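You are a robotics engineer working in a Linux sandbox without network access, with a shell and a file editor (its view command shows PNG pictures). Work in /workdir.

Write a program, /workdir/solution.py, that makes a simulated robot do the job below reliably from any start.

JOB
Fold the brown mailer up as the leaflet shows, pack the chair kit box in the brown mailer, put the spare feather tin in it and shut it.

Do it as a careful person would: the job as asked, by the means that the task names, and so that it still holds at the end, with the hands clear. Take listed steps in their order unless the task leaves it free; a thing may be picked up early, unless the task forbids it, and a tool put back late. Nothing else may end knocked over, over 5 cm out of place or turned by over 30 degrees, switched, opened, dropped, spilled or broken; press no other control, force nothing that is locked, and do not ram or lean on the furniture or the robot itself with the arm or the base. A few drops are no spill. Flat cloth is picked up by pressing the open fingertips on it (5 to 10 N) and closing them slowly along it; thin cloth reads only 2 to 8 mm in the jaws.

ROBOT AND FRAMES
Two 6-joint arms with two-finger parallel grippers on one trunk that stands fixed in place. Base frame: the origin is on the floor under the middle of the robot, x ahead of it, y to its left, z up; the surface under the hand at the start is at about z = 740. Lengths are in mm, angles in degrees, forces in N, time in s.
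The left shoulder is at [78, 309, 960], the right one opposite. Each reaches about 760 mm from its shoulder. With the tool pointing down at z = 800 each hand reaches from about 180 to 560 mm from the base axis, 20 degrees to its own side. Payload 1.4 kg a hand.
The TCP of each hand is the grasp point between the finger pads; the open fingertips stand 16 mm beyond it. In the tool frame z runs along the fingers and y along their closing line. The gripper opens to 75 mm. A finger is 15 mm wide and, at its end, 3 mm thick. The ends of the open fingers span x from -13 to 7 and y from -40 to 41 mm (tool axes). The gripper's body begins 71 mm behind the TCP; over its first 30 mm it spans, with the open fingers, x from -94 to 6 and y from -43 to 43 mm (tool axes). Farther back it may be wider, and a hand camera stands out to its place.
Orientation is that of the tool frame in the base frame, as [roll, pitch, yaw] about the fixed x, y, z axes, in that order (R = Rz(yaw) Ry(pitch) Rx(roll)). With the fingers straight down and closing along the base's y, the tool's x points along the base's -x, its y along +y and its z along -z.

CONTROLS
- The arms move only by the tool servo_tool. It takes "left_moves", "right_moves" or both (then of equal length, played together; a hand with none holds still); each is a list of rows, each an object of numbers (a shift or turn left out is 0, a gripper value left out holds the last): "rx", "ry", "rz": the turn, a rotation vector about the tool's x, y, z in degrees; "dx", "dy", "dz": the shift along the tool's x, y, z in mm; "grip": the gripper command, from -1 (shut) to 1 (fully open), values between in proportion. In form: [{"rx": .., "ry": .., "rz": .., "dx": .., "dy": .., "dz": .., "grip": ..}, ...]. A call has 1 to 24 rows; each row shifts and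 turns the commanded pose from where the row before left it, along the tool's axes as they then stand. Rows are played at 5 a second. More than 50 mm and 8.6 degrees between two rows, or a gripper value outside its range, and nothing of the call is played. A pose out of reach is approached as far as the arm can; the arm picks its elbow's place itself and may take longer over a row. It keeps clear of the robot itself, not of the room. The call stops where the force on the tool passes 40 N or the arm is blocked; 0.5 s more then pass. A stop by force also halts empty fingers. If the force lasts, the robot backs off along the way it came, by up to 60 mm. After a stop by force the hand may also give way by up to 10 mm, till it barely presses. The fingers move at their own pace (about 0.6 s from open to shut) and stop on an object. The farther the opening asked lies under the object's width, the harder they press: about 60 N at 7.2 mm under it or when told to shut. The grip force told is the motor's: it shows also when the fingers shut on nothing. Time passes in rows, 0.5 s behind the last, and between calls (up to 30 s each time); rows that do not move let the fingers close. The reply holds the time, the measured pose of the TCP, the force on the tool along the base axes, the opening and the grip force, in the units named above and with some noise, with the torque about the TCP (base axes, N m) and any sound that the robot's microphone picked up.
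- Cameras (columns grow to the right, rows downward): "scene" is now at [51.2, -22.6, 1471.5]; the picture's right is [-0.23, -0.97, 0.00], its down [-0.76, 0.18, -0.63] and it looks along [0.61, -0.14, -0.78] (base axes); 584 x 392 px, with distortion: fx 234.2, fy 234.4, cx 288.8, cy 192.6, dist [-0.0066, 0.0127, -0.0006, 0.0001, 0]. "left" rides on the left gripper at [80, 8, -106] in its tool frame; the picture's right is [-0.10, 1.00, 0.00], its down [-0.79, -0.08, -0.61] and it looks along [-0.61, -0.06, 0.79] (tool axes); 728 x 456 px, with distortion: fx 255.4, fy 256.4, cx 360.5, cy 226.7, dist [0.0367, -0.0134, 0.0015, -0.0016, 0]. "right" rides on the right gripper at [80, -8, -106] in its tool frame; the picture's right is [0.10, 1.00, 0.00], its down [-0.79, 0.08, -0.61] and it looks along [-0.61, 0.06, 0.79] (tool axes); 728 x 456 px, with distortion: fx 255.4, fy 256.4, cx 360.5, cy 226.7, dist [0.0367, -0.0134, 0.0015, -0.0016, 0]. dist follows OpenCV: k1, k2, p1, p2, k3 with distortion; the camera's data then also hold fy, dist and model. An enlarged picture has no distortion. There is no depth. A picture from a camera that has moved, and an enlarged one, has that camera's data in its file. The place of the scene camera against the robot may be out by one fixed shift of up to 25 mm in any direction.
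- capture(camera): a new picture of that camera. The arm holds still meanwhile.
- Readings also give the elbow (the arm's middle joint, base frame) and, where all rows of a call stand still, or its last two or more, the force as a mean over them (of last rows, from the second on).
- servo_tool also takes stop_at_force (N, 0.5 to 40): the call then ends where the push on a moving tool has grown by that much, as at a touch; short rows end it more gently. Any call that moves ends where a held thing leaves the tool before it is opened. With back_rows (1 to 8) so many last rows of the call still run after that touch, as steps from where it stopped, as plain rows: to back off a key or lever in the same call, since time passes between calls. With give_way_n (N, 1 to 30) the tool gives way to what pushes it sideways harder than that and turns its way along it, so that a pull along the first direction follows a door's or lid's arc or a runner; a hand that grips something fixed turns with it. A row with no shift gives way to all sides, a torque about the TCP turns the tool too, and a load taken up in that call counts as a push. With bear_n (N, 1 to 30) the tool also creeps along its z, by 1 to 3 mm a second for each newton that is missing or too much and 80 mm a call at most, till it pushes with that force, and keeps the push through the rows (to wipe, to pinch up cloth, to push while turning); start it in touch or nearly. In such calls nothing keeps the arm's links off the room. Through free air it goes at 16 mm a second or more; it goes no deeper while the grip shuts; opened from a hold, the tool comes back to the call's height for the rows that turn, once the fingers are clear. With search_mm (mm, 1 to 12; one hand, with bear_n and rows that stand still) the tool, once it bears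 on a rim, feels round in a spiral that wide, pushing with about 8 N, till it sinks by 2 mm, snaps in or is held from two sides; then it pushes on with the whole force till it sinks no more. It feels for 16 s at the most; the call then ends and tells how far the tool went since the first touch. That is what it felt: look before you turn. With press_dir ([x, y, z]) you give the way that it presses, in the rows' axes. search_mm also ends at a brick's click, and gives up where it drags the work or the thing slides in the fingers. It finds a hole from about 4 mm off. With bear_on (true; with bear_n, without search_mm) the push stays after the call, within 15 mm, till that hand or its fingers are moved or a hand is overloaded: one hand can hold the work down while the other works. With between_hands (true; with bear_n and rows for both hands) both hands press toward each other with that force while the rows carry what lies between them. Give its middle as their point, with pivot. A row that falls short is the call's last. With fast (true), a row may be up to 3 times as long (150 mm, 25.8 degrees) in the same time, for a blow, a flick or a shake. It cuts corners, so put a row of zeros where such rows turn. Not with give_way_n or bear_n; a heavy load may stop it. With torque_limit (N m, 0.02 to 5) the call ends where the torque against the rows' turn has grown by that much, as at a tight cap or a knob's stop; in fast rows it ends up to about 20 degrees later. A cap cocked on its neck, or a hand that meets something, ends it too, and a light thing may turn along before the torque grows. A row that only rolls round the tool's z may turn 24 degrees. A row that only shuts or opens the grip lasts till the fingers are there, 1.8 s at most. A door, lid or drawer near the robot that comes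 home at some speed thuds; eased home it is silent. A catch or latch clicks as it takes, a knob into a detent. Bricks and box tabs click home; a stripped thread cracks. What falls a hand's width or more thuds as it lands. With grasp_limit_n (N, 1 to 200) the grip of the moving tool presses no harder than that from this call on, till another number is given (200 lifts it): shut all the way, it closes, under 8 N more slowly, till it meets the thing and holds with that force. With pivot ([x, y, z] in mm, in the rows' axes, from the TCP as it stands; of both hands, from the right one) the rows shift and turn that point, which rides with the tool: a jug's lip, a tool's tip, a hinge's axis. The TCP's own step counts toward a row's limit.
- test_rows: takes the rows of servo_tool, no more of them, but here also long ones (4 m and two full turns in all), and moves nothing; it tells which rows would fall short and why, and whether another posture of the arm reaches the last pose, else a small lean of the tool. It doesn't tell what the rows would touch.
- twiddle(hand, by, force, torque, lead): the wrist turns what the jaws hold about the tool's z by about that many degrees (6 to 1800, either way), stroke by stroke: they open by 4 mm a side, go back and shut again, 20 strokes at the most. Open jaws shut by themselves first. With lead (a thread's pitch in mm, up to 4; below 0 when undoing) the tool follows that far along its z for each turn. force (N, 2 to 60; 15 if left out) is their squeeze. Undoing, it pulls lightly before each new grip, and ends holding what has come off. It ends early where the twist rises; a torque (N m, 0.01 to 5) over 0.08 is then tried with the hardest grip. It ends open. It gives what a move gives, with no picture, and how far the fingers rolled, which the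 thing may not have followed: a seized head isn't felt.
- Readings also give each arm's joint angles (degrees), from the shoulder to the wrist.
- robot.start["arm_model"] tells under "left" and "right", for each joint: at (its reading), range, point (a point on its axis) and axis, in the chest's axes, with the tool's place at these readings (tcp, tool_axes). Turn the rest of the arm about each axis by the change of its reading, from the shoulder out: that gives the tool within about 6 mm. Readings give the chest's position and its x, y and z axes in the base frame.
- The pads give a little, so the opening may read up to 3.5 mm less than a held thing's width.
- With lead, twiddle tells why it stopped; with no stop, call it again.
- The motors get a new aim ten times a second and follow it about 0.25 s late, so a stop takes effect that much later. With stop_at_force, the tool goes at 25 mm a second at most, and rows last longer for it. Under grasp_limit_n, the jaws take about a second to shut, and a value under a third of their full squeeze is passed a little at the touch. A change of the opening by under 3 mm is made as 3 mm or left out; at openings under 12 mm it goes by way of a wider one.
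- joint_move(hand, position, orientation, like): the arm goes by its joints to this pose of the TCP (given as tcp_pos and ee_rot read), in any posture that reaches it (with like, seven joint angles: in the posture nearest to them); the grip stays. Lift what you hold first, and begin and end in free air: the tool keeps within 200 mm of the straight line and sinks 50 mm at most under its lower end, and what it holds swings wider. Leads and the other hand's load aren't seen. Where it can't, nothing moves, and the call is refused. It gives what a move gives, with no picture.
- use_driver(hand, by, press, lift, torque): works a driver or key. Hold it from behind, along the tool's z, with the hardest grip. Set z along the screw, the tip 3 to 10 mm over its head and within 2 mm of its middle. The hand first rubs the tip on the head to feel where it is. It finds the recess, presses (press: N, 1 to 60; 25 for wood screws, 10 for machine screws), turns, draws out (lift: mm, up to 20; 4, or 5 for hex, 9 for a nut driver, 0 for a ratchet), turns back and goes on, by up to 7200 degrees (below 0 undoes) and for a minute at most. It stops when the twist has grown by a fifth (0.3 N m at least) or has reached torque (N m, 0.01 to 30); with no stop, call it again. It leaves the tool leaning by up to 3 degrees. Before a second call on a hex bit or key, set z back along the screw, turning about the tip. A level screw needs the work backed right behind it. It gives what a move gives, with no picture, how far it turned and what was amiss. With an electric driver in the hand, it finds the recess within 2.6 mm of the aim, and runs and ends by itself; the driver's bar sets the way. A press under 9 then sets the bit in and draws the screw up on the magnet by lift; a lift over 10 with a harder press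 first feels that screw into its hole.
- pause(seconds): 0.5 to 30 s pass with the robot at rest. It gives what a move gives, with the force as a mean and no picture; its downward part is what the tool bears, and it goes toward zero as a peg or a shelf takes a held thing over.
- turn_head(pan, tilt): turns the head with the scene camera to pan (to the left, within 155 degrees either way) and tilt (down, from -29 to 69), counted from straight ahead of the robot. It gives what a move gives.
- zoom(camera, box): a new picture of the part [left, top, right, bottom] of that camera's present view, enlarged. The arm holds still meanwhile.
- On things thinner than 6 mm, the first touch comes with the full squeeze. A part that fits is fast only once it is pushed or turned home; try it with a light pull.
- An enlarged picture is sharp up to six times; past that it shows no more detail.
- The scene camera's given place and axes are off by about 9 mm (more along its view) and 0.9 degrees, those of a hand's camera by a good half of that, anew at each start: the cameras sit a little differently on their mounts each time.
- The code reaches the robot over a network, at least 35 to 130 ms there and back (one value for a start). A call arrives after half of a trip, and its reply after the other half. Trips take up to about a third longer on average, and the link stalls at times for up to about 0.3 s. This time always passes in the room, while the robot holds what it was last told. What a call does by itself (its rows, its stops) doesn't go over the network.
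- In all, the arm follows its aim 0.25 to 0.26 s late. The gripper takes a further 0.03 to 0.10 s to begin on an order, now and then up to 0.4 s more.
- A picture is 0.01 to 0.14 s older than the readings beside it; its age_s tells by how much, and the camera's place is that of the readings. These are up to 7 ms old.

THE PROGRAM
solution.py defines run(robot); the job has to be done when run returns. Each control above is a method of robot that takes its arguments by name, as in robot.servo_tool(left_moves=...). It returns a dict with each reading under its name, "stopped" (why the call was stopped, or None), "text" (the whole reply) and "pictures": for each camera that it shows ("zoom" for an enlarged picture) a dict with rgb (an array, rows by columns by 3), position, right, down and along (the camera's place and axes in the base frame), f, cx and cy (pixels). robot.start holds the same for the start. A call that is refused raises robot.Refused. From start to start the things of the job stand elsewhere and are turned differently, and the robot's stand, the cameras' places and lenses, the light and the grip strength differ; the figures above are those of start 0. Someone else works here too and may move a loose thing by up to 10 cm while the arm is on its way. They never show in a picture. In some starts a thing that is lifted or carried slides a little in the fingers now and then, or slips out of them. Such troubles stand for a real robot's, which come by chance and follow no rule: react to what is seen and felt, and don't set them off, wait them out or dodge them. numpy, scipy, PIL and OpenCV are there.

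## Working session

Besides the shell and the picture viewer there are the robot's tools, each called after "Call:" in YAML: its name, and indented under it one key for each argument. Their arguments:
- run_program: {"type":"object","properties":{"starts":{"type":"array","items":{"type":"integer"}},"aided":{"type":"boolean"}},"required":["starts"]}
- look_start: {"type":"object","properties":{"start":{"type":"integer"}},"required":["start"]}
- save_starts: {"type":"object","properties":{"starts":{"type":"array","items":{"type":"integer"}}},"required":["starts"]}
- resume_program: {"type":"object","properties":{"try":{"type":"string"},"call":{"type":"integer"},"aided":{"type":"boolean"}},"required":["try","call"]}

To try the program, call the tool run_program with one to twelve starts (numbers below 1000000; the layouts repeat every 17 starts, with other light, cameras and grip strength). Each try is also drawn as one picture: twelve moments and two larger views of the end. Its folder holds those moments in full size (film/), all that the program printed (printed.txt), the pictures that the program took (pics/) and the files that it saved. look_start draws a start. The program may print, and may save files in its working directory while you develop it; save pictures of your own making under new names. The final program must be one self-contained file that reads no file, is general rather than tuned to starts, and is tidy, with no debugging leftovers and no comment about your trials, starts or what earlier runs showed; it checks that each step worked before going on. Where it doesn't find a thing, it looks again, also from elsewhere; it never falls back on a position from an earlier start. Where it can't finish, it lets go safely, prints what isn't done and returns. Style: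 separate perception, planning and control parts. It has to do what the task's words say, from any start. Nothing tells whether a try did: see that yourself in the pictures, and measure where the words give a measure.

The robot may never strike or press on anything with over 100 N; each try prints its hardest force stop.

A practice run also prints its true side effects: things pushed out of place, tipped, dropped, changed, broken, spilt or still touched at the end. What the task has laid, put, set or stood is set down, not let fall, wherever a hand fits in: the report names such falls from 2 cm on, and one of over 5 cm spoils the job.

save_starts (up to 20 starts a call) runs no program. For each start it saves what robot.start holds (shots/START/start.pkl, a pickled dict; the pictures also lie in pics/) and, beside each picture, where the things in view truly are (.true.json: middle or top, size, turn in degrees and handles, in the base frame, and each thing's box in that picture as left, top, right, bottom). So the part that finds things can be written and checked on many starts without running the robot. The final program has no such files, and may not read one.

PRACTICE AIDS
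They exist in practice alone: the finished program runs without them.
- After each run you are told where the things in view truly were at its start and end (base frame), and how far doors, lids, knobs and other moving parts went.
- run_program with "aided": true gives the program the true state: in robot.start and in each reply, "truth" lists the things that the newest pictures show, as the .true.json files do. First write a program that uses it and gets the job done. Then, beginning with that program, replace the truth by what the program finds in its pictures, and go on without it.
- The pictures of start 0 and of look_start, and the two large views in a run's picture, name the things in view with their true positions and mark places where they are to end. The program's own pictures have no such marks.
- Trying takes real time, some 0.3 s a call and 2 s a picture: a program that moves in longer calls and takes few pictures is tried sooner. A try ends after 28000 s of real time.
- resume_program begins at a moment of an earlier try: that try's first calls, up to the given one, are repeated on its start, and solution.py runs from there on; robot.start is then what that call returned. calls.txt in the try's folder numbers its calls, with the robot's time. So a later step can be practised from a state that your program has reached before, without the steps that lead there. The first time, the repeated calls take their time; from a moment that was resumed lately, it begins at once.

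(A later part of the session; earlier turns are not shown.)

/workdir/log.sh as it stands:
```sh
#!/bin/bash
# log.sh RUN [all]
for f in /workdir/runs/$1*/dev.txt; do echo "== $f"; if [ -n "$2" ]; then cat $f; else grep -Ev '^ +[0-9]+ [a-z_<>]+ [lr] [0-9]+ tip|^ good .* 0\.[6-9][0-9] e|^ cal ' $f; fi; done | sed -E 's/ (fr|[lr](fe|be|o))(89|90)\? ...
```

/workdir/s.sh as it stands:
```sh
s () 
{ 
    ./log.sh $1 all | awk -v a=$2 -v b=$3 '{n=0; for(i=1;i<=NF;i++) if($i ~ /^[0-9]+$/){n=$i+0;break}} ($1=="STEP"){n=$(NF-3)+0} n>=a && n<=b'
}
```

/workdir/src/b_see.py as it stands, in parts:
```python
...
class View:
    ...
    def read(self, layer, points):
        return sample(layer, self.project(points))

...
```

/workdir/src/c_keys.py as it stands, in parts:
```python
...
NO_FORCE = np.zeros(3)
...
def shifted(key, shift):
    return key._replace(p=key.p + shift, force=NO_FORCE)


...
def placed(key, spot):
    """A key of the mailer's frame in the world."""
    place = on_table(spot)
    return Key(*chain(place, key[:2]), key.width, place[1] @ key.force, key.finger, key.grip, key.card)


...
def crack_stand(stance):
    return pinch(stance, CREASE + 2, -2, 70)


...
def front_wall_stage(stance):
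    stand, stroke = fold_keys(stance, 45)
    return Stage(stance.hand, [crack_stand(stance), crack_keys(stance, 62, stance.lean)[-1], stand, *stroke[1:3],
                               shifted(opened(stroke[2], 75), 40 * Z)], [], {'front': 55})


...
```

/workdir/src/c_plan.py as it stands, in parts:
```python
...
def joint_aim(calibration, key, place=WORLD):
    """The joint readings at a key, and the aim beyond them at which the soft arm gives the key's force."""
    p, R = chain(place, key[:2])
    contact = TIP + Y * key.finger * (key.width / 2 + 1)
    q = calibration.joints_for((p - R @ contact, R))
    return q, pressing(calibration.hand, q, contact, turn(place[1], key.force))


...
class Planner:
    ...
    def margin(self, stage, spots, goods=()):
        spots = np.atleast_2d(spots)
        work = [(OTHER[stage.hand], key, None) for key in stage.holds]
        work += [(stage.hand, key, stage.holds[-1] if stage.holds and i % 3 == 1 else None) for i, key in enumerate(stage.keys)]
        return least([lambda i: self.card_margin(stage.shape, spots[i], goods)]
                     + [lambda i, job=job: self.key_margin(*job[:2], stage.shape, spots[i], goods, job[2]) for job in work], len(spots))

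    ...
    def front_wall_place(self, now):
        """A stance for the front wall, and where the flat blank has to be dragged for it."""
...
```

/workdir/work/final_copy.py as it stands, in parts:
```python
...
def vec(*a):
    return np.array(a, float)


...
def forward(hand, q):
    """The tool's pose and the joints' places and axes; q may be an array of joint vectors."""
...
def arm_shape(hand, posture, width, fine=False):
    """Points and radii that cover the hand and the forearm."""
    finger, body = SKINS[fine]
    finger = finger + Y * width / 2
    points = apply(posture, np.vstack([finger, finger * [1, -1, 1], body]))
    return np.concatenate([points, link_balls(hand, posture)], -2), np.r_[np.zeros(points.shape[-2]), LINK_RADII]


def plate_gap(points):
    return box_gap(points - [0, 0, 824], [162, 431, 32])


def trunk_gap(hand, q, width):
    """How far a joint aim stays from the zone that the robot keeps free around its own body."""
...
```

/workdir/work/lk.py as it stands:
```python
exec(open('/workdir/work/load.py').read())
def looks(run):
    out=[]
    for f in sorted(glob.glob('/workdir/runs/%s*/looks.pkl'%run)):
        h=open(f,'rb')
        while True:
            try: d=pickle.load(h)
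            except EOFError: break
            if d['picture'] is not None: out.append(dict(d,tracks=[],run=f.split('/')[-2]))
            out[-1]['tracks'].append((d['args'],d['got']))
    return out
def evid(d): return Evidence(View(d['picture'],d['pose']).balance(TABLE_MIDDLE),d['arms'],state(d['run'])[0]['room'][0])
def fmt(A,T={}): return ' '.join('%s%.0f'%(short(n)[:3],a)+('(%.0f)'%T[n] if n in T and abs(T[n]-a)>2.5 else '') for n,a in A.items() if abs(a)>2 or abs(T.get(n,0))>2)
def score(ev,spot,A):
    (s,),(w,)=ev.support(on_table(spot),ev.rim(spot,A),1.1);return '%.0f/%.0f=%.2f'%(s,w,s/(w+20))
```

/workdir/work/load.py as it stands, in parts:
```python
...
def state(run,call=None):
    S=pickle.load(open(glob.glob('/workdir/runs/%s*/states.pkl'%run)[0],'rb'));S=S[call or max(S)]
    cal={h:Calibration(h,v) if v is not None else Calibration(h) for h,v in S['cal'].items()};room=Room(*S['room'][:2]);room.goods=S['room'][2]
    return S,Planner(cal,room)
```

```bash
cd /workdir; cat src/c_keys.py
```

```text
# ======================================================================================
# Planning: the strokes of the hands, in the frame of the thing they work on
# ======================================================================================

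NO_FORCE = np.zeros(3)
# A key pose of the fingertips. Its point lies between them, or on one of them (finger +1 or -1). They are to push
# with force there; grip is the opening asked for, if not their width; card holds the hinge angles at that moment.
Key = namedtuple('Key', 'p R width force finger grip card', defaults=(0, NO_FORCE, 0, None, {}))


def eased(key):
    return key._replace(force=NO_FORCE)


def shifted(key, shift):
    return key._replace(p=key.p + shift, force=NO_FORCE)


def drawn_back(key, distance):
    return shifted(key, -distance * key.R[:, 2])


def tipped(key, R, pivot, shift):
    return key._replace(p=pivot + R @ (key.p - pivot) + shift, R=R @ key.R, force=NO_FORCE)


def opened(key, width):
    return key._replace(width=width, grip=None, force=NO_FORCE)


def placed(key, spot):
    """A key of the mailer's frame in the world."""
    place = on_table(spot)
    return Key(*chain(place, key[:2]), key.width, place[1] @ key.force, key.finger, key.grip, key.card)


def asked_opening(key):
    return key.width if key.grip is None else key.grip


def spread(keys, step, degrees):
    """The keys with as many between them as it takes to keep each step, and each change of the opening, small."""
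    out = keys[:1]
    for a, b in zip(keys, keys[1:]):
        n = max(steps_needed(a, b, step, degrees), int(abs(asked_opening(b) - asked_opening(a)) / 4))
        for t in np.arange(1, n + 1) / n:
            width, force, grip = (x + (y - x) * t for x, y in ((a.width, b.width), (a.force, b.force), (asked_opening(a), asked_opening(b))))
            out.append(Key(*between(a, b, t), width, force, b.finger, grip))
    return out


def push(angles, name, u, v, R, force=0):
    """The shut fingertips against the outer face of a panel, at the point (u, v) of the blank."""
    p, inward = on_panel(angles, name, u, v)
    tips = 2.5 * abs(R[:, 1] @ inward) + 5.5 * abs(R[:, 0] @ inward)
    return Key(p - inward * (CARD / 2 + tips), R, 0, force * inward, card=angles)


def touch_down(key):
    """From above into touch; only then the force is built up."""
    return [shifted(key, 8 * Z), shifted(key, -4 * Z), key]


DRAG_LAG = 22
DRAG_KEYS = [Key(vec(u, 0, CARD), tool(azimuth, 0), 75, -8 * Z) for u in (0, 85, 165) for azimuth in (0, 45, -45)]


# ---------------------------------------------------------------- the front wall

# Ways to pinch the front wall: the hand, where along the wall, its sideways tilt, the side that its camera is on,
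# and how far it leans inward at the end of a stroke.
Stance = namedtuple('Stance', 'hand v tilt roll lean')
STANCES = [Stance(*way) for way in product(SIDE, (-60, -35, 35, 60), (0, 10, -10, 20), (0, 180), (43, 38))]
CREASE = -51.5


def pinch(stance, u, lean, width, grip=None):
    """One finger stands on the base at u and the hand leans inward about it; the other is outside the front wall.

    While the fingers squeeze, the arm also pushes inward, so that the standing finger does not slide.
    """
    force = vec(0, 0, -18.5) if grip is None else vec(3.5, 0, -19.5 - lean / 20)
    R = tool(-90 * SIDE[stance.hand], stance.tilt, stance.roll)
    lowest_corner = 5.5 * abs(sind(stance.tilt))
    return Key(vec(u, stance.v, CARD + lowest_corner), rot(Y, lean) @ R, width, force, np.sign(R[0, 1]), grip)


def crack_stand(stance):
    return pinch(stance, CREASE + 2, -2, 70)


def crack_keys(stance, width, lean):
    """With the wall pinched from its crease to its edge, rolling the hand lifts it off the table."""
    return [pinch(stance, CREASE - WALL + width + 1, a, width, 0) for a in np.linspace(0, lean, int(lean / 8) + 1)[1:]]


def fold_keys(stance, angle):
    """The stand and the stroke that carry the front wall further from this angle, right over if it is high enough."""
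    foot, most = min(42, 70 - WALL * cosd(angle)), stance.lean
    rise = np.degrees(np.arcsin(min(1, (WALL * sind(angle) + foot * sind(most)) / WALL)))
    steps = [(3, angle + 3), (most, most + min(rise, 75))] + ([(most, most + 90), (most, most + 105)] if rise > 50 else [])
    stroke = []
    for lean, wall in steps:
        width = foot * cosd(lean) + WALL * cosd(wall - lean) + 1.5 if wall - lean <= 90 else foot * sind(wall) / sind(wall - lean)
        stroke.append(pinch(stance, CREASE + foot, lean, width, max(0, width - 12))._replace(card={'front': wall}))
    return pinch(stance, CREASE + foot, 3, min(75, foot + WALL * cosd(angle) + 12)), stroke


# ---------------------------------------------------------------- holds on the mailer

class Clamp(namedtuple('Clamp', 'hand wall along tilt roll')):
    """A grip on the front wall, or on the finished side wall that is on the hand's own side."""

    @property
    def key(self):
        s = SIDE[self.hand]
        if self.wall == 'front':
            return Key(vec(CREASE, s * self.along, 32), tool(-90 * s, self.tilt, self.roll), CARD, grip=0)
        return Key(vec(self.along, 100 * s, 32), tool(0, self.tilt), 9, grip=0)


def front_clamp(hand, along=62, tilt=26, roll=0):
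    return Clamp(hand, 'front', along, tilt, roll)


def side_clamp(hand, tilt=20):
    return Clamp(hand, 'side', -6, tilt, 0)


FRONT_CLAMPS = [front_clamp(hand, v, tilt, roll) for tilt in (26, 5) for roll in (0, 180) for hand in SIDE for v in (62, -45)]


def pinned(key):
    """A clamp that also presses the mailer on the table."""
    return key._replace(p=key.p - 2 * Z, force=-6 * Z)


def clamp_entry(clamp, angles):
    """The open fingers over the wall, which may still lean outward, and astride it."""
    if clamp.wall == 'side':
        return drawn_back(opened(clamp.key, 40), 65), opened(clamp.key, 40)
    lean = 0 if is_locked(angles, -1) else np.clip(WALL * cosd(angles.get('front', 0) - 10), 0, 40)
    astride = shifted(opened(clamp.key, min(72, 30 + 1.3 * lean)), -0.45 * lean * X)
    return shifted(astride, 55 * Z), astride


# ---------------------------------------------------------------- the back wall

LIFT_CLAMP = front_clamp('left', 45, 20)
LIFTED = tipped(LIFT_CLAMP.key, rot(X, -17) @ rot(Y, -12), vec(CREASE, 45, 0), vec(-3, 0, 70))
BASE_HOLD = Key(vec(-12, 20, CARD + 1), tool(-90, 22), 50, -20 * Z, card={'back': 74})
FLAP_HOLD = Key(vec(0, 158, CARD), tool(-90, 24, -90), 0, -22 * Z)
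# Wall angle, distance from the crease, v, length of finger beyond that point, azimuth, tilt, force.
ROD = [(14, 190, -87, 45, 64, 68, 1), (30, 190, -87, 45, 66, 74, 1.4), (50, 190, -87, 45, 68, 76, 1.4),
       (65, 190, -87, 45, 68, 74, 1.4), (80, 188, -87, 45, 70, 70, 1.4), (95, 185, -87, 45, 72, 64, 1.4),
       (108, 180, -85, 35, 80, 56, 1.5), (117, 160, -65, 5, 88, 50, 1.5), (121, 110, -58, 0, 88, 44, 1.5),
       (124, 58, -55, 0, 88, 40, 2)]


def rod_key(angle, distance, v, beyond, azimuth, tilt, force):
    """The shut fingers lie like a rod behind the lid, which is the lever for the back wall."""
    R = tool(azimuth, tilt, 90)
    key = push({'back': angle}, 'back', -CREASE + distance, v, R, force)
    inward = vec(-sind(angle), 0, cosd(angle))
    return key._replace(p=key.p + beyond * (R[:, 2] - 0.25 * abs(R[:, 1] @ inward) * inward))


def rod_at(angle):
    return eased(rod_key(*[np.interp(angle, [row[0] for row in ROD], column) for column in zip(*ROD)]))


def rod_entry():
    """Level along the table, under the lid's right edge."""
    key = eased(rod_key(*ROD[0]))
    key, ahead = key._replace(p=key.p * [1, 1, 0] + 16 * Z), rot(Z, ROD[0][4]) @ X
    return [shifted(key, 30 * Z - 125 * ahead), shifted(key, -70 * ahead), key]


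def overbend_keys(rows=((140, 60, 4), (154, 62, 6), (166, 62, 8), (172, 62, 11))):
    """Card springs back by two fifths of its bend, so the wall is pressed almost flat."""
    return [push({'back': angle}, 'back', -CREASE + distance, -55, tool(88, 36, 90), force) for angle, distance, force in rows]


def upright_keys(angle):
    """Pushes a back wall that was knocked outward upright again."""
    return [push({'back': a}, 'back', 101.5, -88, tool(110, 40, 130), force) for a, force in ((angle - 18, 0), (angle, 2), (98, 2))]


# ---------------------------------------------------------------- the ears and the side walls

# Ear angle, height on the wall, azimuth, tilt, roll (as for the right side), force. The first angle counts from the ear's own.
EARS = {
    ('front ear', -1): [(-22, 28, 70, 41, 180), (10, 28, 66, 42, 178), (40, 26, 68, 41, 178), (70, 24, 74, 40, 180),
                        (100, 22, 82, 39, 185), (125, 20, 85, 38, 185), (152, 20, 87, 37, 185)],
    ('back ear', -1): [(-22, 18, 120, 32, 114), (10, 18, 112, 36, 108), (40, 18, 94, 48, 93), (70, 18, 87, 56, 90),
                       (100, 18, 82, 62, 90), (125, 18, 67, 64, 92), (150, 18, 57, 66, 89)],
    ('front ear', 1): [(-22, 34, 16, 26, -80), (10, 34, 49, 34, -59), (40, 34, 72, 44, -51), (70, 34, 89, 55, -47),
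                       (100, 34, 101, 61, -45), (125, 36, 108, 64, -45), (148, 38, 115, 65, -41)],
    ('back ear', 1): [(-22, 24, 110, 53, 104), (10, 24, 110, 53, 104), (40, 24, 98, 55, 102), (70, 24, 87, 59, 99),
                      (100, 24, 81, 62, 96), (125, 26, 73, 63, 99), (148, 28, 64, 63, 103)]}


def ear_keys(name, angles):
    s, end, keys = name[1], 1 if name[0] == 'back ear' else -1, []
    for (angle, height, azimuth, tilt, roll), force in zip(EARS[name], (0, 4.5, 4, 3, 2.5, 2, 2)):
        angle += 0 if keys else angles.get(name, 0)
        if not keys or angle > angles.get(name, 0):
            keys.append(push({**angles, name: angle}, name, end * (height - CREASE), s * 135, tool(-s * azimuth, tilt, -s * roll), force))
    return keys


def side_tool(s, lean, tilt):
    return rot(X, -s * lean) @ tool(0, tilt)


def flap_lift(clamp, s):
    """The holding hand tips the mailer so that the side flap leaves the table."""
    if clamp.wall == 'front':
        return tipped(clamp.key, rot(X, 5 * s), vec(0, -230 * s, 0), 3 * Z)
    return tipped(clamp.key, rot(X, 4 * s), vec(0, -104 * s, 0), 8 * Z)


def flap_entry(s):
    return [Key(vec(-8, s * v, z), side_tool(s, 58, 12)) for v, z in ((262, 24), (256, 9), (221, 9))]


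def roll_keys(s):
    """The inner finger carries the side flap up and over the ears; then the outer one backs the outer wall."""
    keys = []
    for outer, bend, along, lean, width, force, u, tilt in (
            (6, 4, 46, 58, 0, 1.5, -8, 12), (22, 8, 46, 62, 0, 1.5, -8, 10), (45, 10, 42, 66, 0, 1.5, -8, 10),
            (66, 10, 32, 66, 0, 1.5, -10, 15), (88, 12, 22, 64, 10, 3, -12, 22), (90, 40, 20, 54, 30, 4, -14, 28),
            (90, 70, 19, 44, 44, 4, -15, 30), (90, 100, 19, 34, 46, 4, -15, 30), (89, 122, 26, 22, None, 2, -15, 31),
            (89, 145, 34, 10, None, 0, -14, 32)):
        top = min(90, max(bend / 2, bend - 8))
        angles, R = {('outer', s): outer, ('top', s): top, ('inner', s): bend - top}, side_tool(s, lean, tilt)
        (p, inward), across, grip = on_panel(angles, ('inner', s), u, s * (175.2 + along), 0), -s * R[:, 1], None
        if width is None:
            wall, normal = on_panel(angles, ('outer', s), u, s * 120, 0)
            width = (p - wall) @ normal / (across @ normal)
            grip = width + 2 - (bend - 95) / 6
        keys.append(Key(p - across * width / 2 - inward * 2.5 * max(0, across @ inward), R, width, force * inward, grip=grip))
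    return keys


def lock_keys(s, roll=22):
    """Down beside the inner wall, press its tab over the base, and roll inward till the tab drops into its slot."""
    R = side_tool(s, 0, 36)
    reach = [Key(vec(-6, s * 90, 30), side_tool(s, 5, 34), 31), Key(vec(2, s * 88, 14), side_tool(s, 2, 36), 37)]
    press = [Key(vec(2, s * (105 - width / 2), 15), R, width) for width in (34, 9)]
    rolled = []
    for angle in np.linspace(2, roll, 6):
        width = 9.4 + 52 * sind(angle)
        key = Key(vec(3, s * (104.7 - width / 2), 15), R, width, grip=width - 8)
        rolled.append(tipped(key, rot(X, s * angle), vec(0, s * 104.8, 66.6), 0))
    return reach + press, rolled, Key(vec(-3, s * 98, 30), R, 40), Key(vec(-11, s * 98, 90), R, 40)


# ---------------------------------------------------------------- the lid and the goods

TRAY = {**locked_side(1), **locked_side(-1)}
GRIP_FORCE = {'kit': 20, 'tin': 15}
SLOTS = {'kit': vec(0, -25, CARD), 'tin': vec(0, 54, CARD)}
RELEASE = 55


def tuck_key(angles):
    """The jaws on both faces of the tuck flap, coming over its free edge from the left."""
    p, R = panel_poses(angles)['tuck']
    z = -Y * sind(40) - R[:, 0] * cosd(40)
    x = np.cross(R[:, 2], z)
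    x = x * np.sign(x[1])
    return Key(p + R @ [242.3, 50, CARD / 2], np.c_[x, np.cross(z, x), z], CARD, grip=0, card=angles)


def tuck_keys(rows=((-15, 20), (-30, 45), (-45, 75), (-55, 100), (-60, 120), (-62, 135))):
    return [tuck_key({**TRAY, 'lid': lid, 'tuck': tuck}) for lid, tuck in rows]


def wing_keys(s, angles):
    """The lid gives way while the wing is pushed round, so the stroke leads it."""
    name, keys = ('wing', s), []
    for angle, out, lead, force in ((-34, 45, 0, 0), (10, 43, 9, 3), (52, 42, 10, 3.3), (84, 43, 4, 3), (110, 43, -3, 3),
                                    (140, 42, -10, 3), (167, 42, -15, 3)):
        angle += 0 if keys else angles.get(name, 0)
        if not keys or angle > angles.get(name, 0) - 8:
            keys.append(push({**angles, 'lid': angles['lid'] + lead, name: angle}, name, 170.5, s * (92.3 + out), tool(-s * 50, 66), force))
    return keys


def shut_keys(angles):
    """The open fingers fork over the crease between lid and tuck flap: one lowers the lid, the other steers the flap in."""
    def point(lid, tuck, along, clear=0):
        return on_panel({**TRAY, 'back': 89, 'lid': lid, 'tuck': tuck}, 'tuck' if along > 0 else 'lid', 216.3 + along, 0, -clear)[0]

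    def fork(lid, tuck, middle, y, width, force):
        z = np.cross(Y, y) * cosd(34) - Y * sind(34)
        return Key(middle, np.c_[np.cross(y, z), y, z], width, -force * Z, card={'lid': lid, 'tuck': tuck})

    def one(lid, tuck, along, slope, width, force, clear=1.5):
        y = vec(cosd(slope), 0, sind(slope))
        return fork(lid, tuck, point(lid, tuck, along, clear) + y * np.sign(along) * width / 2, y, width, force)

    def both(lid, tuck, back, force):
        a, b = point(lid, tuck, -back), point(lid, tuck, 35)
        key = fork(lid, tuck, (a + b) / 2, (a - b) / norm(a - b), norm(a - b) - 1, force)
        return key._replace(p=key.p - 1.5 * key.R[:, 2])
    lid, tuck = angles['lid'], angles['tuck']
    return [one(lid, tuck, 35, -8, 52, 2, 5.5), one(lid + 8, 92, 35, -8, 50, 2), one(max(0, lid + 10), 104, 35, -8, 44, 2),
            both(max(15, lid + 12), 106, 20, 3), both(30, 108, 24, 3), both(45, 112, 26, 3.5), both(56, 115, 26, 3.5),
            both(62, 115, 26, 3.5), both(67, 114, 26, 3.5), one(70, 110, -26, 26, 56, 5), one(76, 100, -26, 22, 75, 5),
            one(84, 100, -26, 15, 75, 7), one(92, 100, -26, 10, 75, 7), one(92, 100, -26, 10, 75, 14)]


def slot_for(name, packed):
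    """The goods lie in a row that has to leave room for the lid's wings at both ends."""
    return SLOTS[name] + (packed['kit'][1] - SLOTS['kit'][1]) * Y if name == 'tin' else SLOTS[name]


def packing_ways(slot, inside):
    """Low round the left wing, over the left wall, and down in front of the tuck flap's edge."""
    down = [slot + 25 * Z, slot - 2 * Z]
    over = [*np.linspace((-16, 140, 92), slot + (-16, 0, 89), 3), slot + (-10, 0, 55)]
    lane = [(130, 250, 30), (45, 244, 30), (21, 234, 30), (6, 218, 30), (3, 190, 35)]
    ways = [[lane[max(i, entry)] for i in range(len(lane))] + [(0, 175, 92), *over, *down] for entry in range(len(lane))]
    return np.array([down] if inside else ways)


def grasp_key(point, azimuth, tilt, lean=0):
    """The jaws round a good whose underside's middle is at the point; the kit box lies along the azimuth."""
    return Key(point + (6 + lean / 2) * Z, rot(Y, lean) @ tool(azimuth, tilt), KIT_SIZE[1], grip=0)


# ---------------------------------------------------------------- the stages of the job

# What a stage needs room for: the keys of the working hand, those that the other hand holds the mailer with, and
# the mailer's shape; and the spot on the table that suits both arms best where nothing is in the way.
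Stage = namedtuple('Stage', 'hand keys holds shape best clamp', defaults=(None, None))
WORK_SPOT = vec(372, -135, 2)
RAISED_BACK = {'back': 88, ('back ear', 1): -33, ('back ear', -1): -33}


def front_wall_stage(stance):
    stand, stroke = fold_keys(stance, 45)
    return Stage(stance.hand, [crack_stand(stance), crack_keys(stance, 62, stance.lean)[-1], stand, *stroke[1:3],
                               shifted(opened(stroke[2], 75), 40 * Z)], [], {'front': 55})


def lay_out_stages():
    shape, stages = {'front': 90, **RAISED_BACK}, {}
    rod = [rod_key(*row) for row in ROD]
    stages['back'] = Stage('right', rod_entry() + rod + overbend_keys() + [drawn_back(rod_at(72), 90)],
                           [LIFTED, BASE_HOLD, FLAP_HOLD], {'front': 75}, vec(342, -140, 0), LIFT_CLAMP)

    def held(name, clamp, keys, best, holds=()):
        stages[name] = Stage(OTHER[clamp.hand], keys, [*holds, pinned(clamp.key)], shape, best, clamp)
    for s, clamp in ((-1, front_clamp('left')), (1, side_clamp('right', 34))):
        for name in (('front ear', s), ('back ear', s)):
            stroke = ear_keys(name, shape)
            held(name, clamp, [drawn_back(stroke[0], 30)] + stroke, WORK_SPOT)
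        reach, rolled, _, clear = lock_keys(s)
        held(('inner', s), clamp, flap_entry(s) + roll_keys(s) + reach + [rolled[-1], clear]
             + ([drawn_back(upright_keys(80)[0], 30)] + upright_keys(80) if s < 0 else []), WORK_SPOT, [flap_lift(clamp, s)])
        shape = {**shape, **locked_side(s)}
    held('tuck', side_clamp('right', 34), [drawn_back(tuck_key(TRAY), 60)] + tuck_keys(), WORK_SPOT)
    shape = {**shape, 'lid': -24, 'tuck': 70}
    points = [slot + z * Z for slot in SLOTS.values() for z in (0, 60)] + [vec(6, 218, 30)]
    stages['pack'] = Stage('left', [grasp_key(point, -90, 15) for point in points], [], shape, vec(364, -88, 29))
    for s, clamp in ((1, side_clamp('right')), (-1, front_clamp('left', 50))):
        stroke = wing_keys(s, shape)
        held(('wing', s), clamp, [shifted(stroke[0], s * 38 * Y)] + stroke, vec(352, -68, 17))
    shape = {**shape, ('wing', 1): 100, ('wing', -1): 100}
    stroke = shut_keys(shape)
    stages['lid'] = Stage('left', [shifted(stroke[0], 35 * Z)] + stroke, [], shape, vec(342, -54, 17))
    return stages


STAGES = lay_out_stages()
```

```bash
cd /workdir; sed -n '70,90p' runs/121_start96/calls.txt | cut -c1-400; grep -l test_rows work/*.py; cat work/load.py; grep -n "def state" -A12 work/*.py | head -30
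```

```text
70 104.6 s servo_tool
71 107.4 s servo_tool
72 107.4 s zoom
73 110.2 s joint_move
74 111.6 s servo_tool
75 111.6 s zoom
76 113.6 s zoom
77 116.7 s servo_tool
78 117.5 s joint_move
79 117.5 s zoom
80 119.0 s servo_tool
81 121.5 s servo_tool
82 121.6 s zoom
83 124.4 s joint_move
84 126.0 s servo_tool
85 126.0 s zoom
86 128.0 s zoom
87 131.1 s servo_tool
88 131.9 s joint_move
89 131.9 s zoom
90 133.2 s servo_tool
import sys,pickle,glob,time,warnings,json
warnings.simplefilter('ignore')
for f in sorted(glob.glob('/workdir/src/[a-e]_*.py')): exec(compile(open(f).read(),f,'exec'))
np.set_printoptions(precision=1,suppress=True,linewidth=190)
def saveims(ims,cols=3,name='/workdir/work/m1.png'):
    h=max(i.shape[0] for i in ims);w=max(i.shape[1] for i in ims)
    ims=[np.pad(np.clip(np.nan_to_num(i),0,255).astype(np.uint8),((0,h-i.shape[0]),(0,w-i.shape[1]),(0,0))) for i in ims];ims+=[ims[0]*0]*(-len(ims)%cols)
    cv2.imwrite(name,np.vstack([np.hstack(ims[i:i+cols]) for i in range(0,len(ims),cols)])[...,::-1])
def pname(n):
    w=n.replace('brown mailer','').split();s={'left':1,'right':-1}.get(w[0]);r=' '.join(w[1:] if s else w)
    r={'front wall':'front','back wall':'back','tuck flap':'tuck','outer wall':'outer','wall top':'top','inner wall':'inner','lid wing':'wing'}.get(r,r)
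    return (r,s) if s else r
def tangles(truth): return {pname(t['name']):t['now'] for t in truth if 'now' in t}
def short(n): return n if isinstance(n,str) else 'rl'[n[1]>0]+''.join(w[0] for w in n[0].split())
def overlay(ev,spot,angles):
    im=ev.view.rgb*(.6+.4*ev.clear[...,None]);s=ev.rim(spot,angles);px=ev.view.project(apply(on_table(spot),s[0][0]))
    for p,w,r,b in zip(px,s[3][0],s[4][0],s[5][0]):
        if w>0 and r and ev.view.shows(p): im[int(round(p[1])),int(round(p[0]))]=(0,255,255) if b else (255,0,0)
    return im
def state(run,call=None):
    S=pickle.load(open(glob.glob('/workdir/runs/%s*/states.pkl'%run)[0],'rb'));S=S[call or max(S)]
    cal={h:Calibration(h,v) if v is not None else Calibration(h) for h,v in S['cal'].items()};room=Room(*S['room'][:2]);room.goods=S['room'][2]
    return S,Planner(cal,room)
work/load.py:20:def state(run,call=None):
work/load.py-21-    S=pickle.load(open(glob.glob('/workdir/runs/%s*/states.pkl'%run)[0],'rb'));S=S[call or max(S)]
work/load.py-22-    cal={h:Calibration(h,v) if v is not None else Calibration(h) for h,v in S['cal'].items()};room=Room(*S['room'][:2]);room.goods=S['room'][2]
work/load.py-23-    return S,Planner(cal,room)
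```

View /workdir/runs/121_start96/film.png

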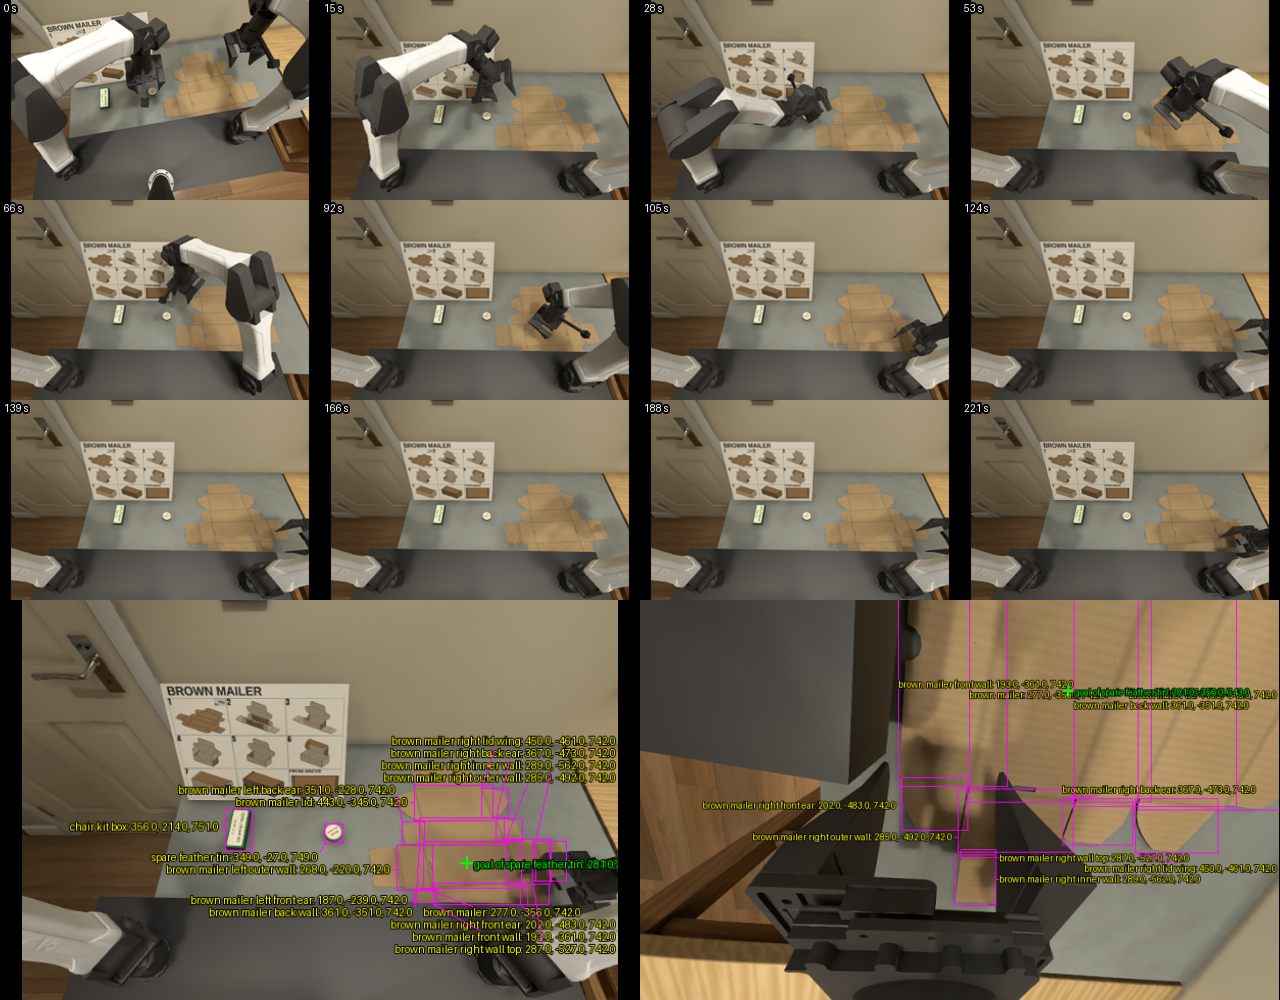

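```bash
cd /workdir/work; cat > t.py <<'E'
exec(open('lk.py').read())
S,P=state('121_start96',76)
st,goal=P.front_wall_place(S['spot']);print(st,goal,S['spot'],P.margin(front_wall_stage(st),goal))
for key in (shifted(crack_stand(st),40*Z),shifted(crack_stand(st),8*Z),crack_stand(st),crack_stand(st)._replace(p=vec(-80,-77,54),finger=0,force=NO_FORCE)):
    q,aim=joint_aim(P.calibrations['right'],placed(key,S['spot']))
    f=forward('right',aim);pts,r=arm_shape('right',f,key.width);pts=pts[:-8];r=np.maximum(r[:-8]-6,0)
    g=plate_gap(pts)-r;i=g.argmin()
    print(aim,f.p,trunk_gap('right',aim,key.width),g[i],pts[i],i,len(pts))
    pts,r=arm_shape('right',f,key.width,True);pts=pts[:-8];r=np.maximum(r[:-8]-6,0);g=plate_gap(pts)-r;i=g.argmin();print('  fine',g[i],pts[i])
E
timeout 120 python t.py; cat t4.py
```

```text
Stance(hand='right', v=-60, tilt=20, roll=180, lean=43) [ 276.3 -357.4    2.4] [ 276.3 -357.4    2.4] [4.3]
[-58.4  22.6 130.6  44.7  78.7  24.4] [ 195.2 -423.6  802.3] -9.491257636321222 -5.491257636321222 [ 152.7 -425.5  812.8] 23 73
  fine -6.025348095493513 [ 156.  -421.4  802.9]
[-58.6  28.9 131.7  37.3  78.7  24.3] [ 194.7 -424.   770.2] -2.1655638713928624 1.8344361286071376 [ 159.  -432.8  800.6] 26 73
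  fine -0.04768306418117163 [ 151.7 -431.   793.8]
[-58.6  33.  132.3  29.7  83.3  24.8] [ 188.3 -437.6  740.9] 10.082641532245702 14.082641532245702 [ 176.4 -390.2  881.3] 63 73
  fine 14.082641532245702 [ 176.4 -390.2  881.3]
[-59.1  23.5 125.4  48.9  78.9  23.8] [ 201.8 -440.2  812.9] -1.6889844469836133 2.3110155530163867 [ 164.  -432.1  798.4] 19 73
  fine 2.3110155530163867 [ 164.  -432.1  798.4]
exec(open('lk.py').read());exec(open('lay.py').read())
for i in range(17):
    P=planner(i);L=LAY[i];now=np.array(L['spot'] if 'spot' in L else L['blank'],float);o=[];t=time.time()
    st,goal=P.front_wall_place(now);o.append('%s%d,%d,%d,%d %s m%.0f'%(st.hand[0],st.v,st.tilt,st.roll,st.lean,(goal-now)[:2].round(),P.margin(front_wall_stage(st),goal)[0]))
    print(i,now,' | '.join(o),'%.1f'%(time.time()-t))
```

```bash
cd /workdir; cat fw.sh; ./fw.sh 121 | cut -c1-250
```

```text
#!/bin/bash
for f in /workdir/runs/$1*/dev.txt; do echo "== $f"; awk '/^STEP 2/{p=1} /^STEP 3/{exit} p' $f | awk '/TROUBLE/{print "TROUBLE",$2,$8} /roll_front_wall/ && $5>=19 && /lead \[-?[0-9]+ -?[0-9]+ -[2-9][0-9]/ {printf "w%s F%s,%s\n",$NF,$(NF-4),$(NF-2)} /look/ && $3~/\// {print $4,$5,$6,$NF,"|"}' | paste -sd' ' | sed 's/  */ /g' | cut -c1-620; done
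== /workdir/runs/121_start85/dev.txt
[408 -193 -11] fr24 | w58.1 F[-5,17] [411 -193 -11] fr30 | w50.5 F[-1,16] [411 -193 -11] fr41(45) | w2.3 F[-5,16] [412 -193 -11] fr74 |
== /workdir/runs/121_start86/dev.txt
[455 -191 -66] fr25 | w56.2 F[-2,19] [457 -194 -65] fr37 | w2.8 F[-2,18] [456 -194 -65] fr78? |
== /workdir/runs/121_start87/dev.txt
TROUBLE 78 stopped [341 -172 -7] fr9 | [341 -172 -7] fr9 | [341 -172 -7] fr25 | TROUBLE 105 stopped [346 -172 -8] fr27 | [345 -172 -8] fr28 | w57.4 F[-4,17] [350 -173 -8] fr32 | w47.4 F[-2,18] [349 -173 -8] fr48 | w4.1 F[1,14] [350 -173 -10] fr74 |
== /workdir/runs/121_start88/dev.txt
[324 -131 4] fr4(0) | [344 -149 5] fr5 | [337 -150 5] fr10 | [337 -149 4] fr27 | w49.9 F[-3,12] [338 -148 5] fr46 | w2.3 F[-4,14] [338 -148 5] fr76 |
== /workdir/runs/121_start89/dev.txt
[348 -187 -21] fr25 | w54.5 F[-1,14] [350 -188 -21] fr40 | w2.3 F[-2,14] [349 -189 -21] fr75(78) |
== /workdir/runs/121_start90/dev.txt
[318 -86 -15] fr25 | w57.5 F[-3,17] [321 -87 -15] fr32 | w47.7 F[-2,15] [321 -87 -15] fr51 | w6.3 F[-1,13] [321 -89 -15] fr76? |
== /workdir/runs/121_start91/dev.txt
TROUBLE 93 stopped [404 -285 -24] fr3(0) | [404 -286 -24] fr3(0) | [404 -283 -24] fr20 | w58.8 F[-4,16] [405 -283 -24] fr29 | w51.4 F[-2,16] [406 -282 -25] fr45 | w3.3 F[-5,13] [406 -282 -24] fr75 |
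== /workdir/runs/121_start92/dev.txt
[401 -101 -1] fr5(0) | [400 -101 -1] fr21 | w59.1 F[-2,16] [401 -101 -2] fr27 | w52.5 F[-3,16] [401 -101 -2] fr43 | w2.4 F[-6,16] [401 -102 -1] fr75? |
== /workdir/runs/121_start93/dev.txt
[412 -208 32] fr7(0) | [413 -208 32] fr25 | [415 -205 32] fr36 | [415 -205 32] fr54 | [418 -200 31] fr76 |
== /workdir/runs/121_start94/dev.txt
[404 -147 -9] fr4(0) | [397 -147 -10] fr4(0) | [397 -145 -12] fr2 | [390 -144 -13] fr2 | [387 -143 -13] fr21(18) | w59.8 F[-7,18] [389 -144 -13] fr26 | w57.2 F[-5,17] [391 -144 -13] fr34 | w47.9 F[-4,16] [391 -144 -13] fr49 | TROUBLE 201 stopped [401
== /workdir/runs/121_start95/dev.txt
[377 -291 13] fr11(8) | [377 -291 13] fr22 | w57.5 F[-5,17] [378 -290 13] fr33 | w48.0 F[-0,15] [378 -291 13] fr49 | w3.8 F[-1,12] [378 -290 13] fr73 |
== /workdir/runs/121_start96/dev.txt
TROUBLE 70 ['crack_front_wall', [276 -357 2] -0.2] | [276 -357 2] -0.2] | TROUBLE 80 ['crack_front_wall', [276 -357 2] -0.2] | [276 -357 2] -0.2] | TROUBLE 90 ['crack_front_wall', [276 -357 2] -0.2] | [276 -357 2] -0.2] | TROUBLE 100 ['crack_front_wa
```

```bash
cd /workdir; . s.sh; s 121_start94 105 215 | grep -v "good\|park" | cut -c1-200
```

```text
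 105 crack_front_wall r 5 tip [-88 -57 13] lead [2 -3 -2] 1.2 F [1 -1 -1] w 69.5
 106 crack_front_wall r 2 tip [-88 -59 73] lead [2 -1 1] 0.7 F [2 -0 -4] w 69.5
 look 107 0.70:205/0.71:209 [404 -147 -9] e[0.3 -1.1 0.2] fr4(0)
STEP 2 fold the front wall up call 107 t=210.7 real 272 
 108 approach r 1 tip [-86 -59 45] lead [0 -1 -2] 0.8 F [0 -2 3] w 69.5
 look 109 0.70:212 [404 -147 -9] e[0.3 -1.1 0.2] fr4(0)
 110 crack_front_wall r 12 tip [-89 -60 2] lead [-41 -22 -27] 11.1 F [0 -2 18] w 69.5
 111 crack_front_wall r 6 tip [-88 -59 3] lead [-42 -23 -27] 11.4 F [-1 -4 19] w 62.3
 112 crack_front_wall r 2 tip [-88 -59 3] lead [-42 -23 -27] 11.4 F [-0 -3 20] w 62.3
 113 crack_front_wall r 8 tip [-75 -58 13] lead [-2 -19 -29] 7.0 F [-3 -0 15] w 46.4
 115 crack_front_wall r 2 tip [-88 -58 18] lead [10 -19 -34] 8.3 F [-1 -3 17] w 69.5
 116 crack_front_wall r 4 tip [-86 -58 12] lead [0 -2 -0] 0.6 F [2 -0 -2] w 70.2
 117 crack_front_wall r 9 tip [-88 -59 2] lead [-42 -23 -27] 11.1 F [-2 -6 21] w 70.2
 118 crack_front_wall r 6 tip [-90 -58 3] lead [-39 -24 -27] 11.6 F [-1 -3 18] w 62.3
 119 crack_front_wall r 2 tip [-90 -58 3] lead [-40 -24 -27] 11.6 F [-1 -4 18] w 62.3
 120 crack_front_wall r 16 tip [-67 -57 10] lead [6 -16 -31] 6.3 F [-3 -1 13] w 18.4
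 122 crack_front_wall r 2 tip [-87 -59 27] lead [27 -14 -47] 10.8 F [-2 -2 16] w 69.1
 123 crack_front_wall r 5 tip [-86 -59 12] lead [0 -1 0] 0.5 F [5 -1 -4] w 70.2
 124 crack_front_wall r 2 tip [-86 -59 73] lead [1 -1 1] 0.4 F [1 0 -2] w 70.2
 look 125 0.72:209/0.73:211 [397 -147 -10] e[0.5 -1.2 0.7] fr4(0)
STEP 2 fold the front wall up call 125 t=253.4 real 311 
 126 approach r 1 tip [-86 -59 44] lead [1 -1 -1] 0.1 F [1 1 1] w 70.2
 look 127 0.72:214 [397 -147 -10] e[0.5 -1.2 0.7] fr4(0)
 128 crack_front_wall r 12 tip [-89 -60 2] lead [-40 -24 -26] 10.9 F [2 -6 18] w 69.8
 129 crack_front_wall r 6 tip [-88 -58 3] lead [-41 -25 -26] 11.6 F [1 -5 19] w 61.9
 130 crack_front_wall r 2 tip [-89 -58 3] lead [-41 -25 -26] 11.7 F [0 -4 18] w 59.4
 131 crack_front_wall r 8 tip [-74 -58 11] lead [-5 -19 -26] 6.4 F [-0 -1 12] w 33.1
 133 crack_front_wall r 2 tip [-91 -58 19] lead [13 -19 -34] 8.6 F [-3 -3 18] w 68.8
 134 crack_front_wall r 4 tip [-86 -57 12] lead [0 -3 -1] 0.5 F [2 1 -1] w 69.5
 135 crack_front_wall r 9 tip [-89 -58 2] lead [-41 -25 -26] 11.1 F [-1 -2 20] w 69.5
 136 crack_front_wall r 6 tip [-90 -57 3] lead [-39 -26 -26] 11.5 F [-1 -3 18] w 60.8
 137 crack_front_wall r 2 tip [-91 -57 3] lead [-38 -27 -26] 11.5 F [-2 -4 18] w 58.7
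 138 crack_front_wall r 16 tip [-67 -58 9] lead [6 -15 -28] 6.1 F [3 1 10] w 11.2
 140 crack_front_wall r 2 tip [-90 -59 28] lead [28 -14 -48] 11.3 F [-2 -2 16] w 69.1
 141 crack_front_wall r 5 tip [-86 -57 12] lead [1 -3 -0] 0.8 F [5 -2 -3] w 70.2
 142 crack_front_wall r 2 tip [-86 -58 72] lead [1 -2 2] 0.7 F [2 0 -3] w 70.2
 look 143 0.70:203/0.70:206 [397 -145 -12] e[0.5 -1 0.2] fr2
STEP 2 fold the front wall up call 143 t=296.6 real 350 
 144 approach r 1 tip [-85 -58 43] lead [-0 -2 1] 0.2 F [1 -1 3] w 70.2
 look 145 0.70:208 [397 -144 -12] e[-0.3 -0.2 -0.1] fr2
 146 crack_front_wall r 12 tip [-89 -60 2] lead [-41 -26 -26] 11.0 F [1 -6 21] w 70.2
 147 crack_front_wall r 6 tip [-88 -59 3] lead [-42 -28 -26] 11.7 F [-0 -5 20] w 61.6
 148 crack_front_wall r 2 tip [-88 -59 3] lead [-42 -28 -26] 11.7 F [0 -5 21] w 61.6
 149 crack_front_wall r 8 tip [-75 -56 13] lead [-3 -21 -27] 7.2 F [-3 0 14] w 45.7
 151 crack_front_wall r 2 tip [-88 -57 18] lead [9 -21 -32] 8.4 F [-0 -2 17] w 69.5
 152 crack_front_wall r 4 tip [-87 -56 11] lead [2 -4 0] 1.0 F [1 -0 -1] w 70.2
 153 crack_front_wall r 9 tip [-89 -58 2] lead [-41 -28 -26] 11.5 F [1 -4 20] w 70.2
 154 crack_front_wall r 6 tip [-90 -57 2] lead [-40 -30 -26] 12.2 F [-2 -4 19] w 62.3
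 155 crack_front_wall r 2 tip [-90 -56 2] lead [-40 -30 -26] 12.2 F [-1 -4 18] w 62.3
 156 crack_front_wall r 16 tip [-64 -57 9] lead [8 -15 -30] 6.4 F [1 0 9] w 13.7
 158 crack_front_wall r 2 tip [-84 -58 29] lead [27 -13 -49] 11.5 F [1 -1 15] w 68.8
 159 crack_front_wall r 6 tip [-85 -58 11] lead [-0 -2 1] 0.4 F [4 -1 -3] w 69.8
 160 crack_front_wall r 2 tip [-86 -58 72] lead [1 -2 2] 0.5 F [-1 1 -3] w 69.8
 look 161 0.68:196/0.70:202 [390 -144 -13] e[0.9 -1.3 0.7] fr2
STEP 2 fold the front wall up call 161 t=339.0 real 388 
 162 approach r 22 tip [-86 -58 42] lead [0 -2 1] 0.5 F [2 2 -1] w 69.8
 look 163 0.70:194 [390 -144 -13] e[0.9 -1.3 0.7] fr2
 164 crack_front_wall r 11 tip [-87 -58 1] lead [-34 -25 -20] 7.7 F [2 0 20] w 69.8
 165 crack_front_wall r 6 tip [-87 -59 2] lead [-34 -24 -20] 7.6 F [-1 -0 22] w 61.6
 166 crack_front_wall r 2 tip [-87 -59 2] lead [-34 -24 -20] 7.6 F [0 0 21] w 61.6
 167 crack_front_wall r 8 tip [-81 -58 15] lead [10 -4 -27] 2.7 F [-3 1 18] w 60.5
 >> 169 right hand out of reach, approached as far as the arm can: row 1 (row 1: the arm can't take that pose from this posture; short by 0.0 mm and 3.0 degrees)
 169 crack_front_wall r 2 tip [-89 -57 20] lead [17 -4 -32] 0.1 F [-1 -0 3] w 69.5
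 170 crack_front_wall r 4 tip [-87 -59 8] lead [1 -1 3] 1.1 F [4 2 -3] w 69.8
 171 crack_front_wall r 8 tip [-88 -58 2] lead [-33 -25 -20] 8.3 F [1 0 22] w 69.1
 172 crack_front_wall r 6 tip [-89 -58 1] lead [-32 -25 -19] 8.3 F [-1 -0 23] w 61.9
 173 crack_front_wall r 2 tip [-89 -58 1] lead [-32 -25 -19] 8.3 F [0 -0 24] w 61.9
 174 crack_front_wall r 16 tip [-77 -57 22] lead [28 1 -44] 6.9 F [-3 -0 17] w 60.8
 176 crack_front_wall r 2 tip [-80 -58 24] lead [31 1 -46] 7.6 F [-1 1 18] w 69.1
 177 crack_front_wall r 5 tip [-88 -60 8] lead [2 -0 3] 0.8 F [4 2 -3] w 69.8
 178 crack_front_wall r 2 tip [-90 -59 68] lead [5 -1 5] 0.9 F [1 1 -2] w 69.8
 look 179 0.71:184/0.71:183 [387 -143 -13] e[-1.1 -0.5 0.4] fr21(18)
STEP 2 fold the front wall up call 179 t=386.1 real 430 
 anchor 180 right [-0.7 0.5 0.2] None
 181 approach r 1 tip [-81 -60 76] lead [1 0 -0] 0.2 F [-2 -0 -0] w 74.9
 look 182 0.67:184 [387 -143 -13] e[-1.1 -0.5 0.4] fr21(18)
 183 roll_front_wall r 23 tip [-71 -61 22] lead [30 4 -44] 8.4 F [-7 -1 18] w 59.8
 185 roll_front_wall r 17 tip [-80 -59 90] lead [-1 -1 1] 0.4 F [4 3 -0] w 74.9
 look 186 0.64:171/0.64:171 [389 -144 -13] e[0.1 -1.3 0.4] fr26
STEP 2 fold the front wall up call 186 t=404.8 real 447 
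 187 approach r 1 tip [-78 -58 77] lead [-0 -2 -1] 0.3 F [1 -0 3] w 74.9
 look 188 0.64:172 [389 -144 -13] e[0.1 -1.3 0.4] fr26
 189 roll_front_wall r 23 tip [-69 -59 22] lead [31 2 -45] 9.0 F [-5 -2 17] w 57.2
 191 roll_front_wall r 17 tip [-77 -59 90] lead [-1 -1 1] 0.2 F [1 1 0] w 74.9
 look 192 0.62:161/0.62:161 [391 -144 -13] e[0.3 -0.3 0.4] fr34
STEP 2 fold the front wall up call 192 t=422.3 real 465 
 193 approach r 2 tip [-74 -59 77] lead [0 -1 0] 0.3 F [1 2 2] w 74.9
 look 194 0.62:169 [391 -144 -13] e[0.3 -0.3 0.4] fr34
 195 roll_front_wall r 24 tip [-54 -60 19] lead [20 -4 -41] 7.0 F [-4 -1 16] w 47.9
 197 roll_front_wall r 18 tip [-73 -59 91] lead [-1 -1 1] 0.3 F [2 2 -0] w 74.9
 look 198 0.61:159/0.61:158 [391 -144 -13] e[0.3 -1.3 0.7] fr49
STEP 2 fold the front wall up call 198 t=440.3 real 481 
 199 approach r 1 tip [-65 -61 76] lead [3 1 1] 0.6 F [-2 -2 0] w 74.9
 look 200 0.61:161 [391 -144 -13] e[0.3 -1.3 0.7] fr49
 >> 201 stopped in row 15 (right hand): the force on the tool passed its limit at 40 N (the readings are from after the stop); the commanded pose is now the measured one
 201 roll_front_wall r 29 tip [-57 -58 8] lead [-0 0 0] 0.0 F [-0 0 -0] w 68.8
TROUBLE 201 the right hand was stopped: stopped in row 15 (right hand): the force on the tool passed its limit at 40 N (the readings are from after the stop); the commanded pose is
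 202 back_off r 10 tip [-59 -78 75] lead [4 2 4] 1.2 F [1 -0 -2] w 74.9
 look 203 0.63:164/0.63:162/0.63:164/0.63:163 [401 -146 -14] e[0.1 -0.7 -0.2] fr49
 anchor 204 right [-2.4 -0.4 -2.2] None
 look 206 0.65:248/0.65:247/0.65:248/0.65:248 [401 -146 -14] e[0.1 -0.7 -0.2] fr50?
STEP 2 fold the front wall up call 207 t=459.3 real 505 
 208 approach r 16 tip [-60 -59 78] lead [-1 -1 -1] 0.0 F [-4 -2 0] w 74.9
 look 209 0.60:164 [401 -146 -14] e[0.1 -0.7 -0.2] fr50
 211 roll_front_wall r 29 tip [-38 -61 7] lead [35 -3 -49] 11.3 F [2 -0 18] w 7.9
 214 roll_front_wall r 29 tip [-61 -60 91] lead [-1 -0 1] 0.2 F [2 1 0] w 74.9
```

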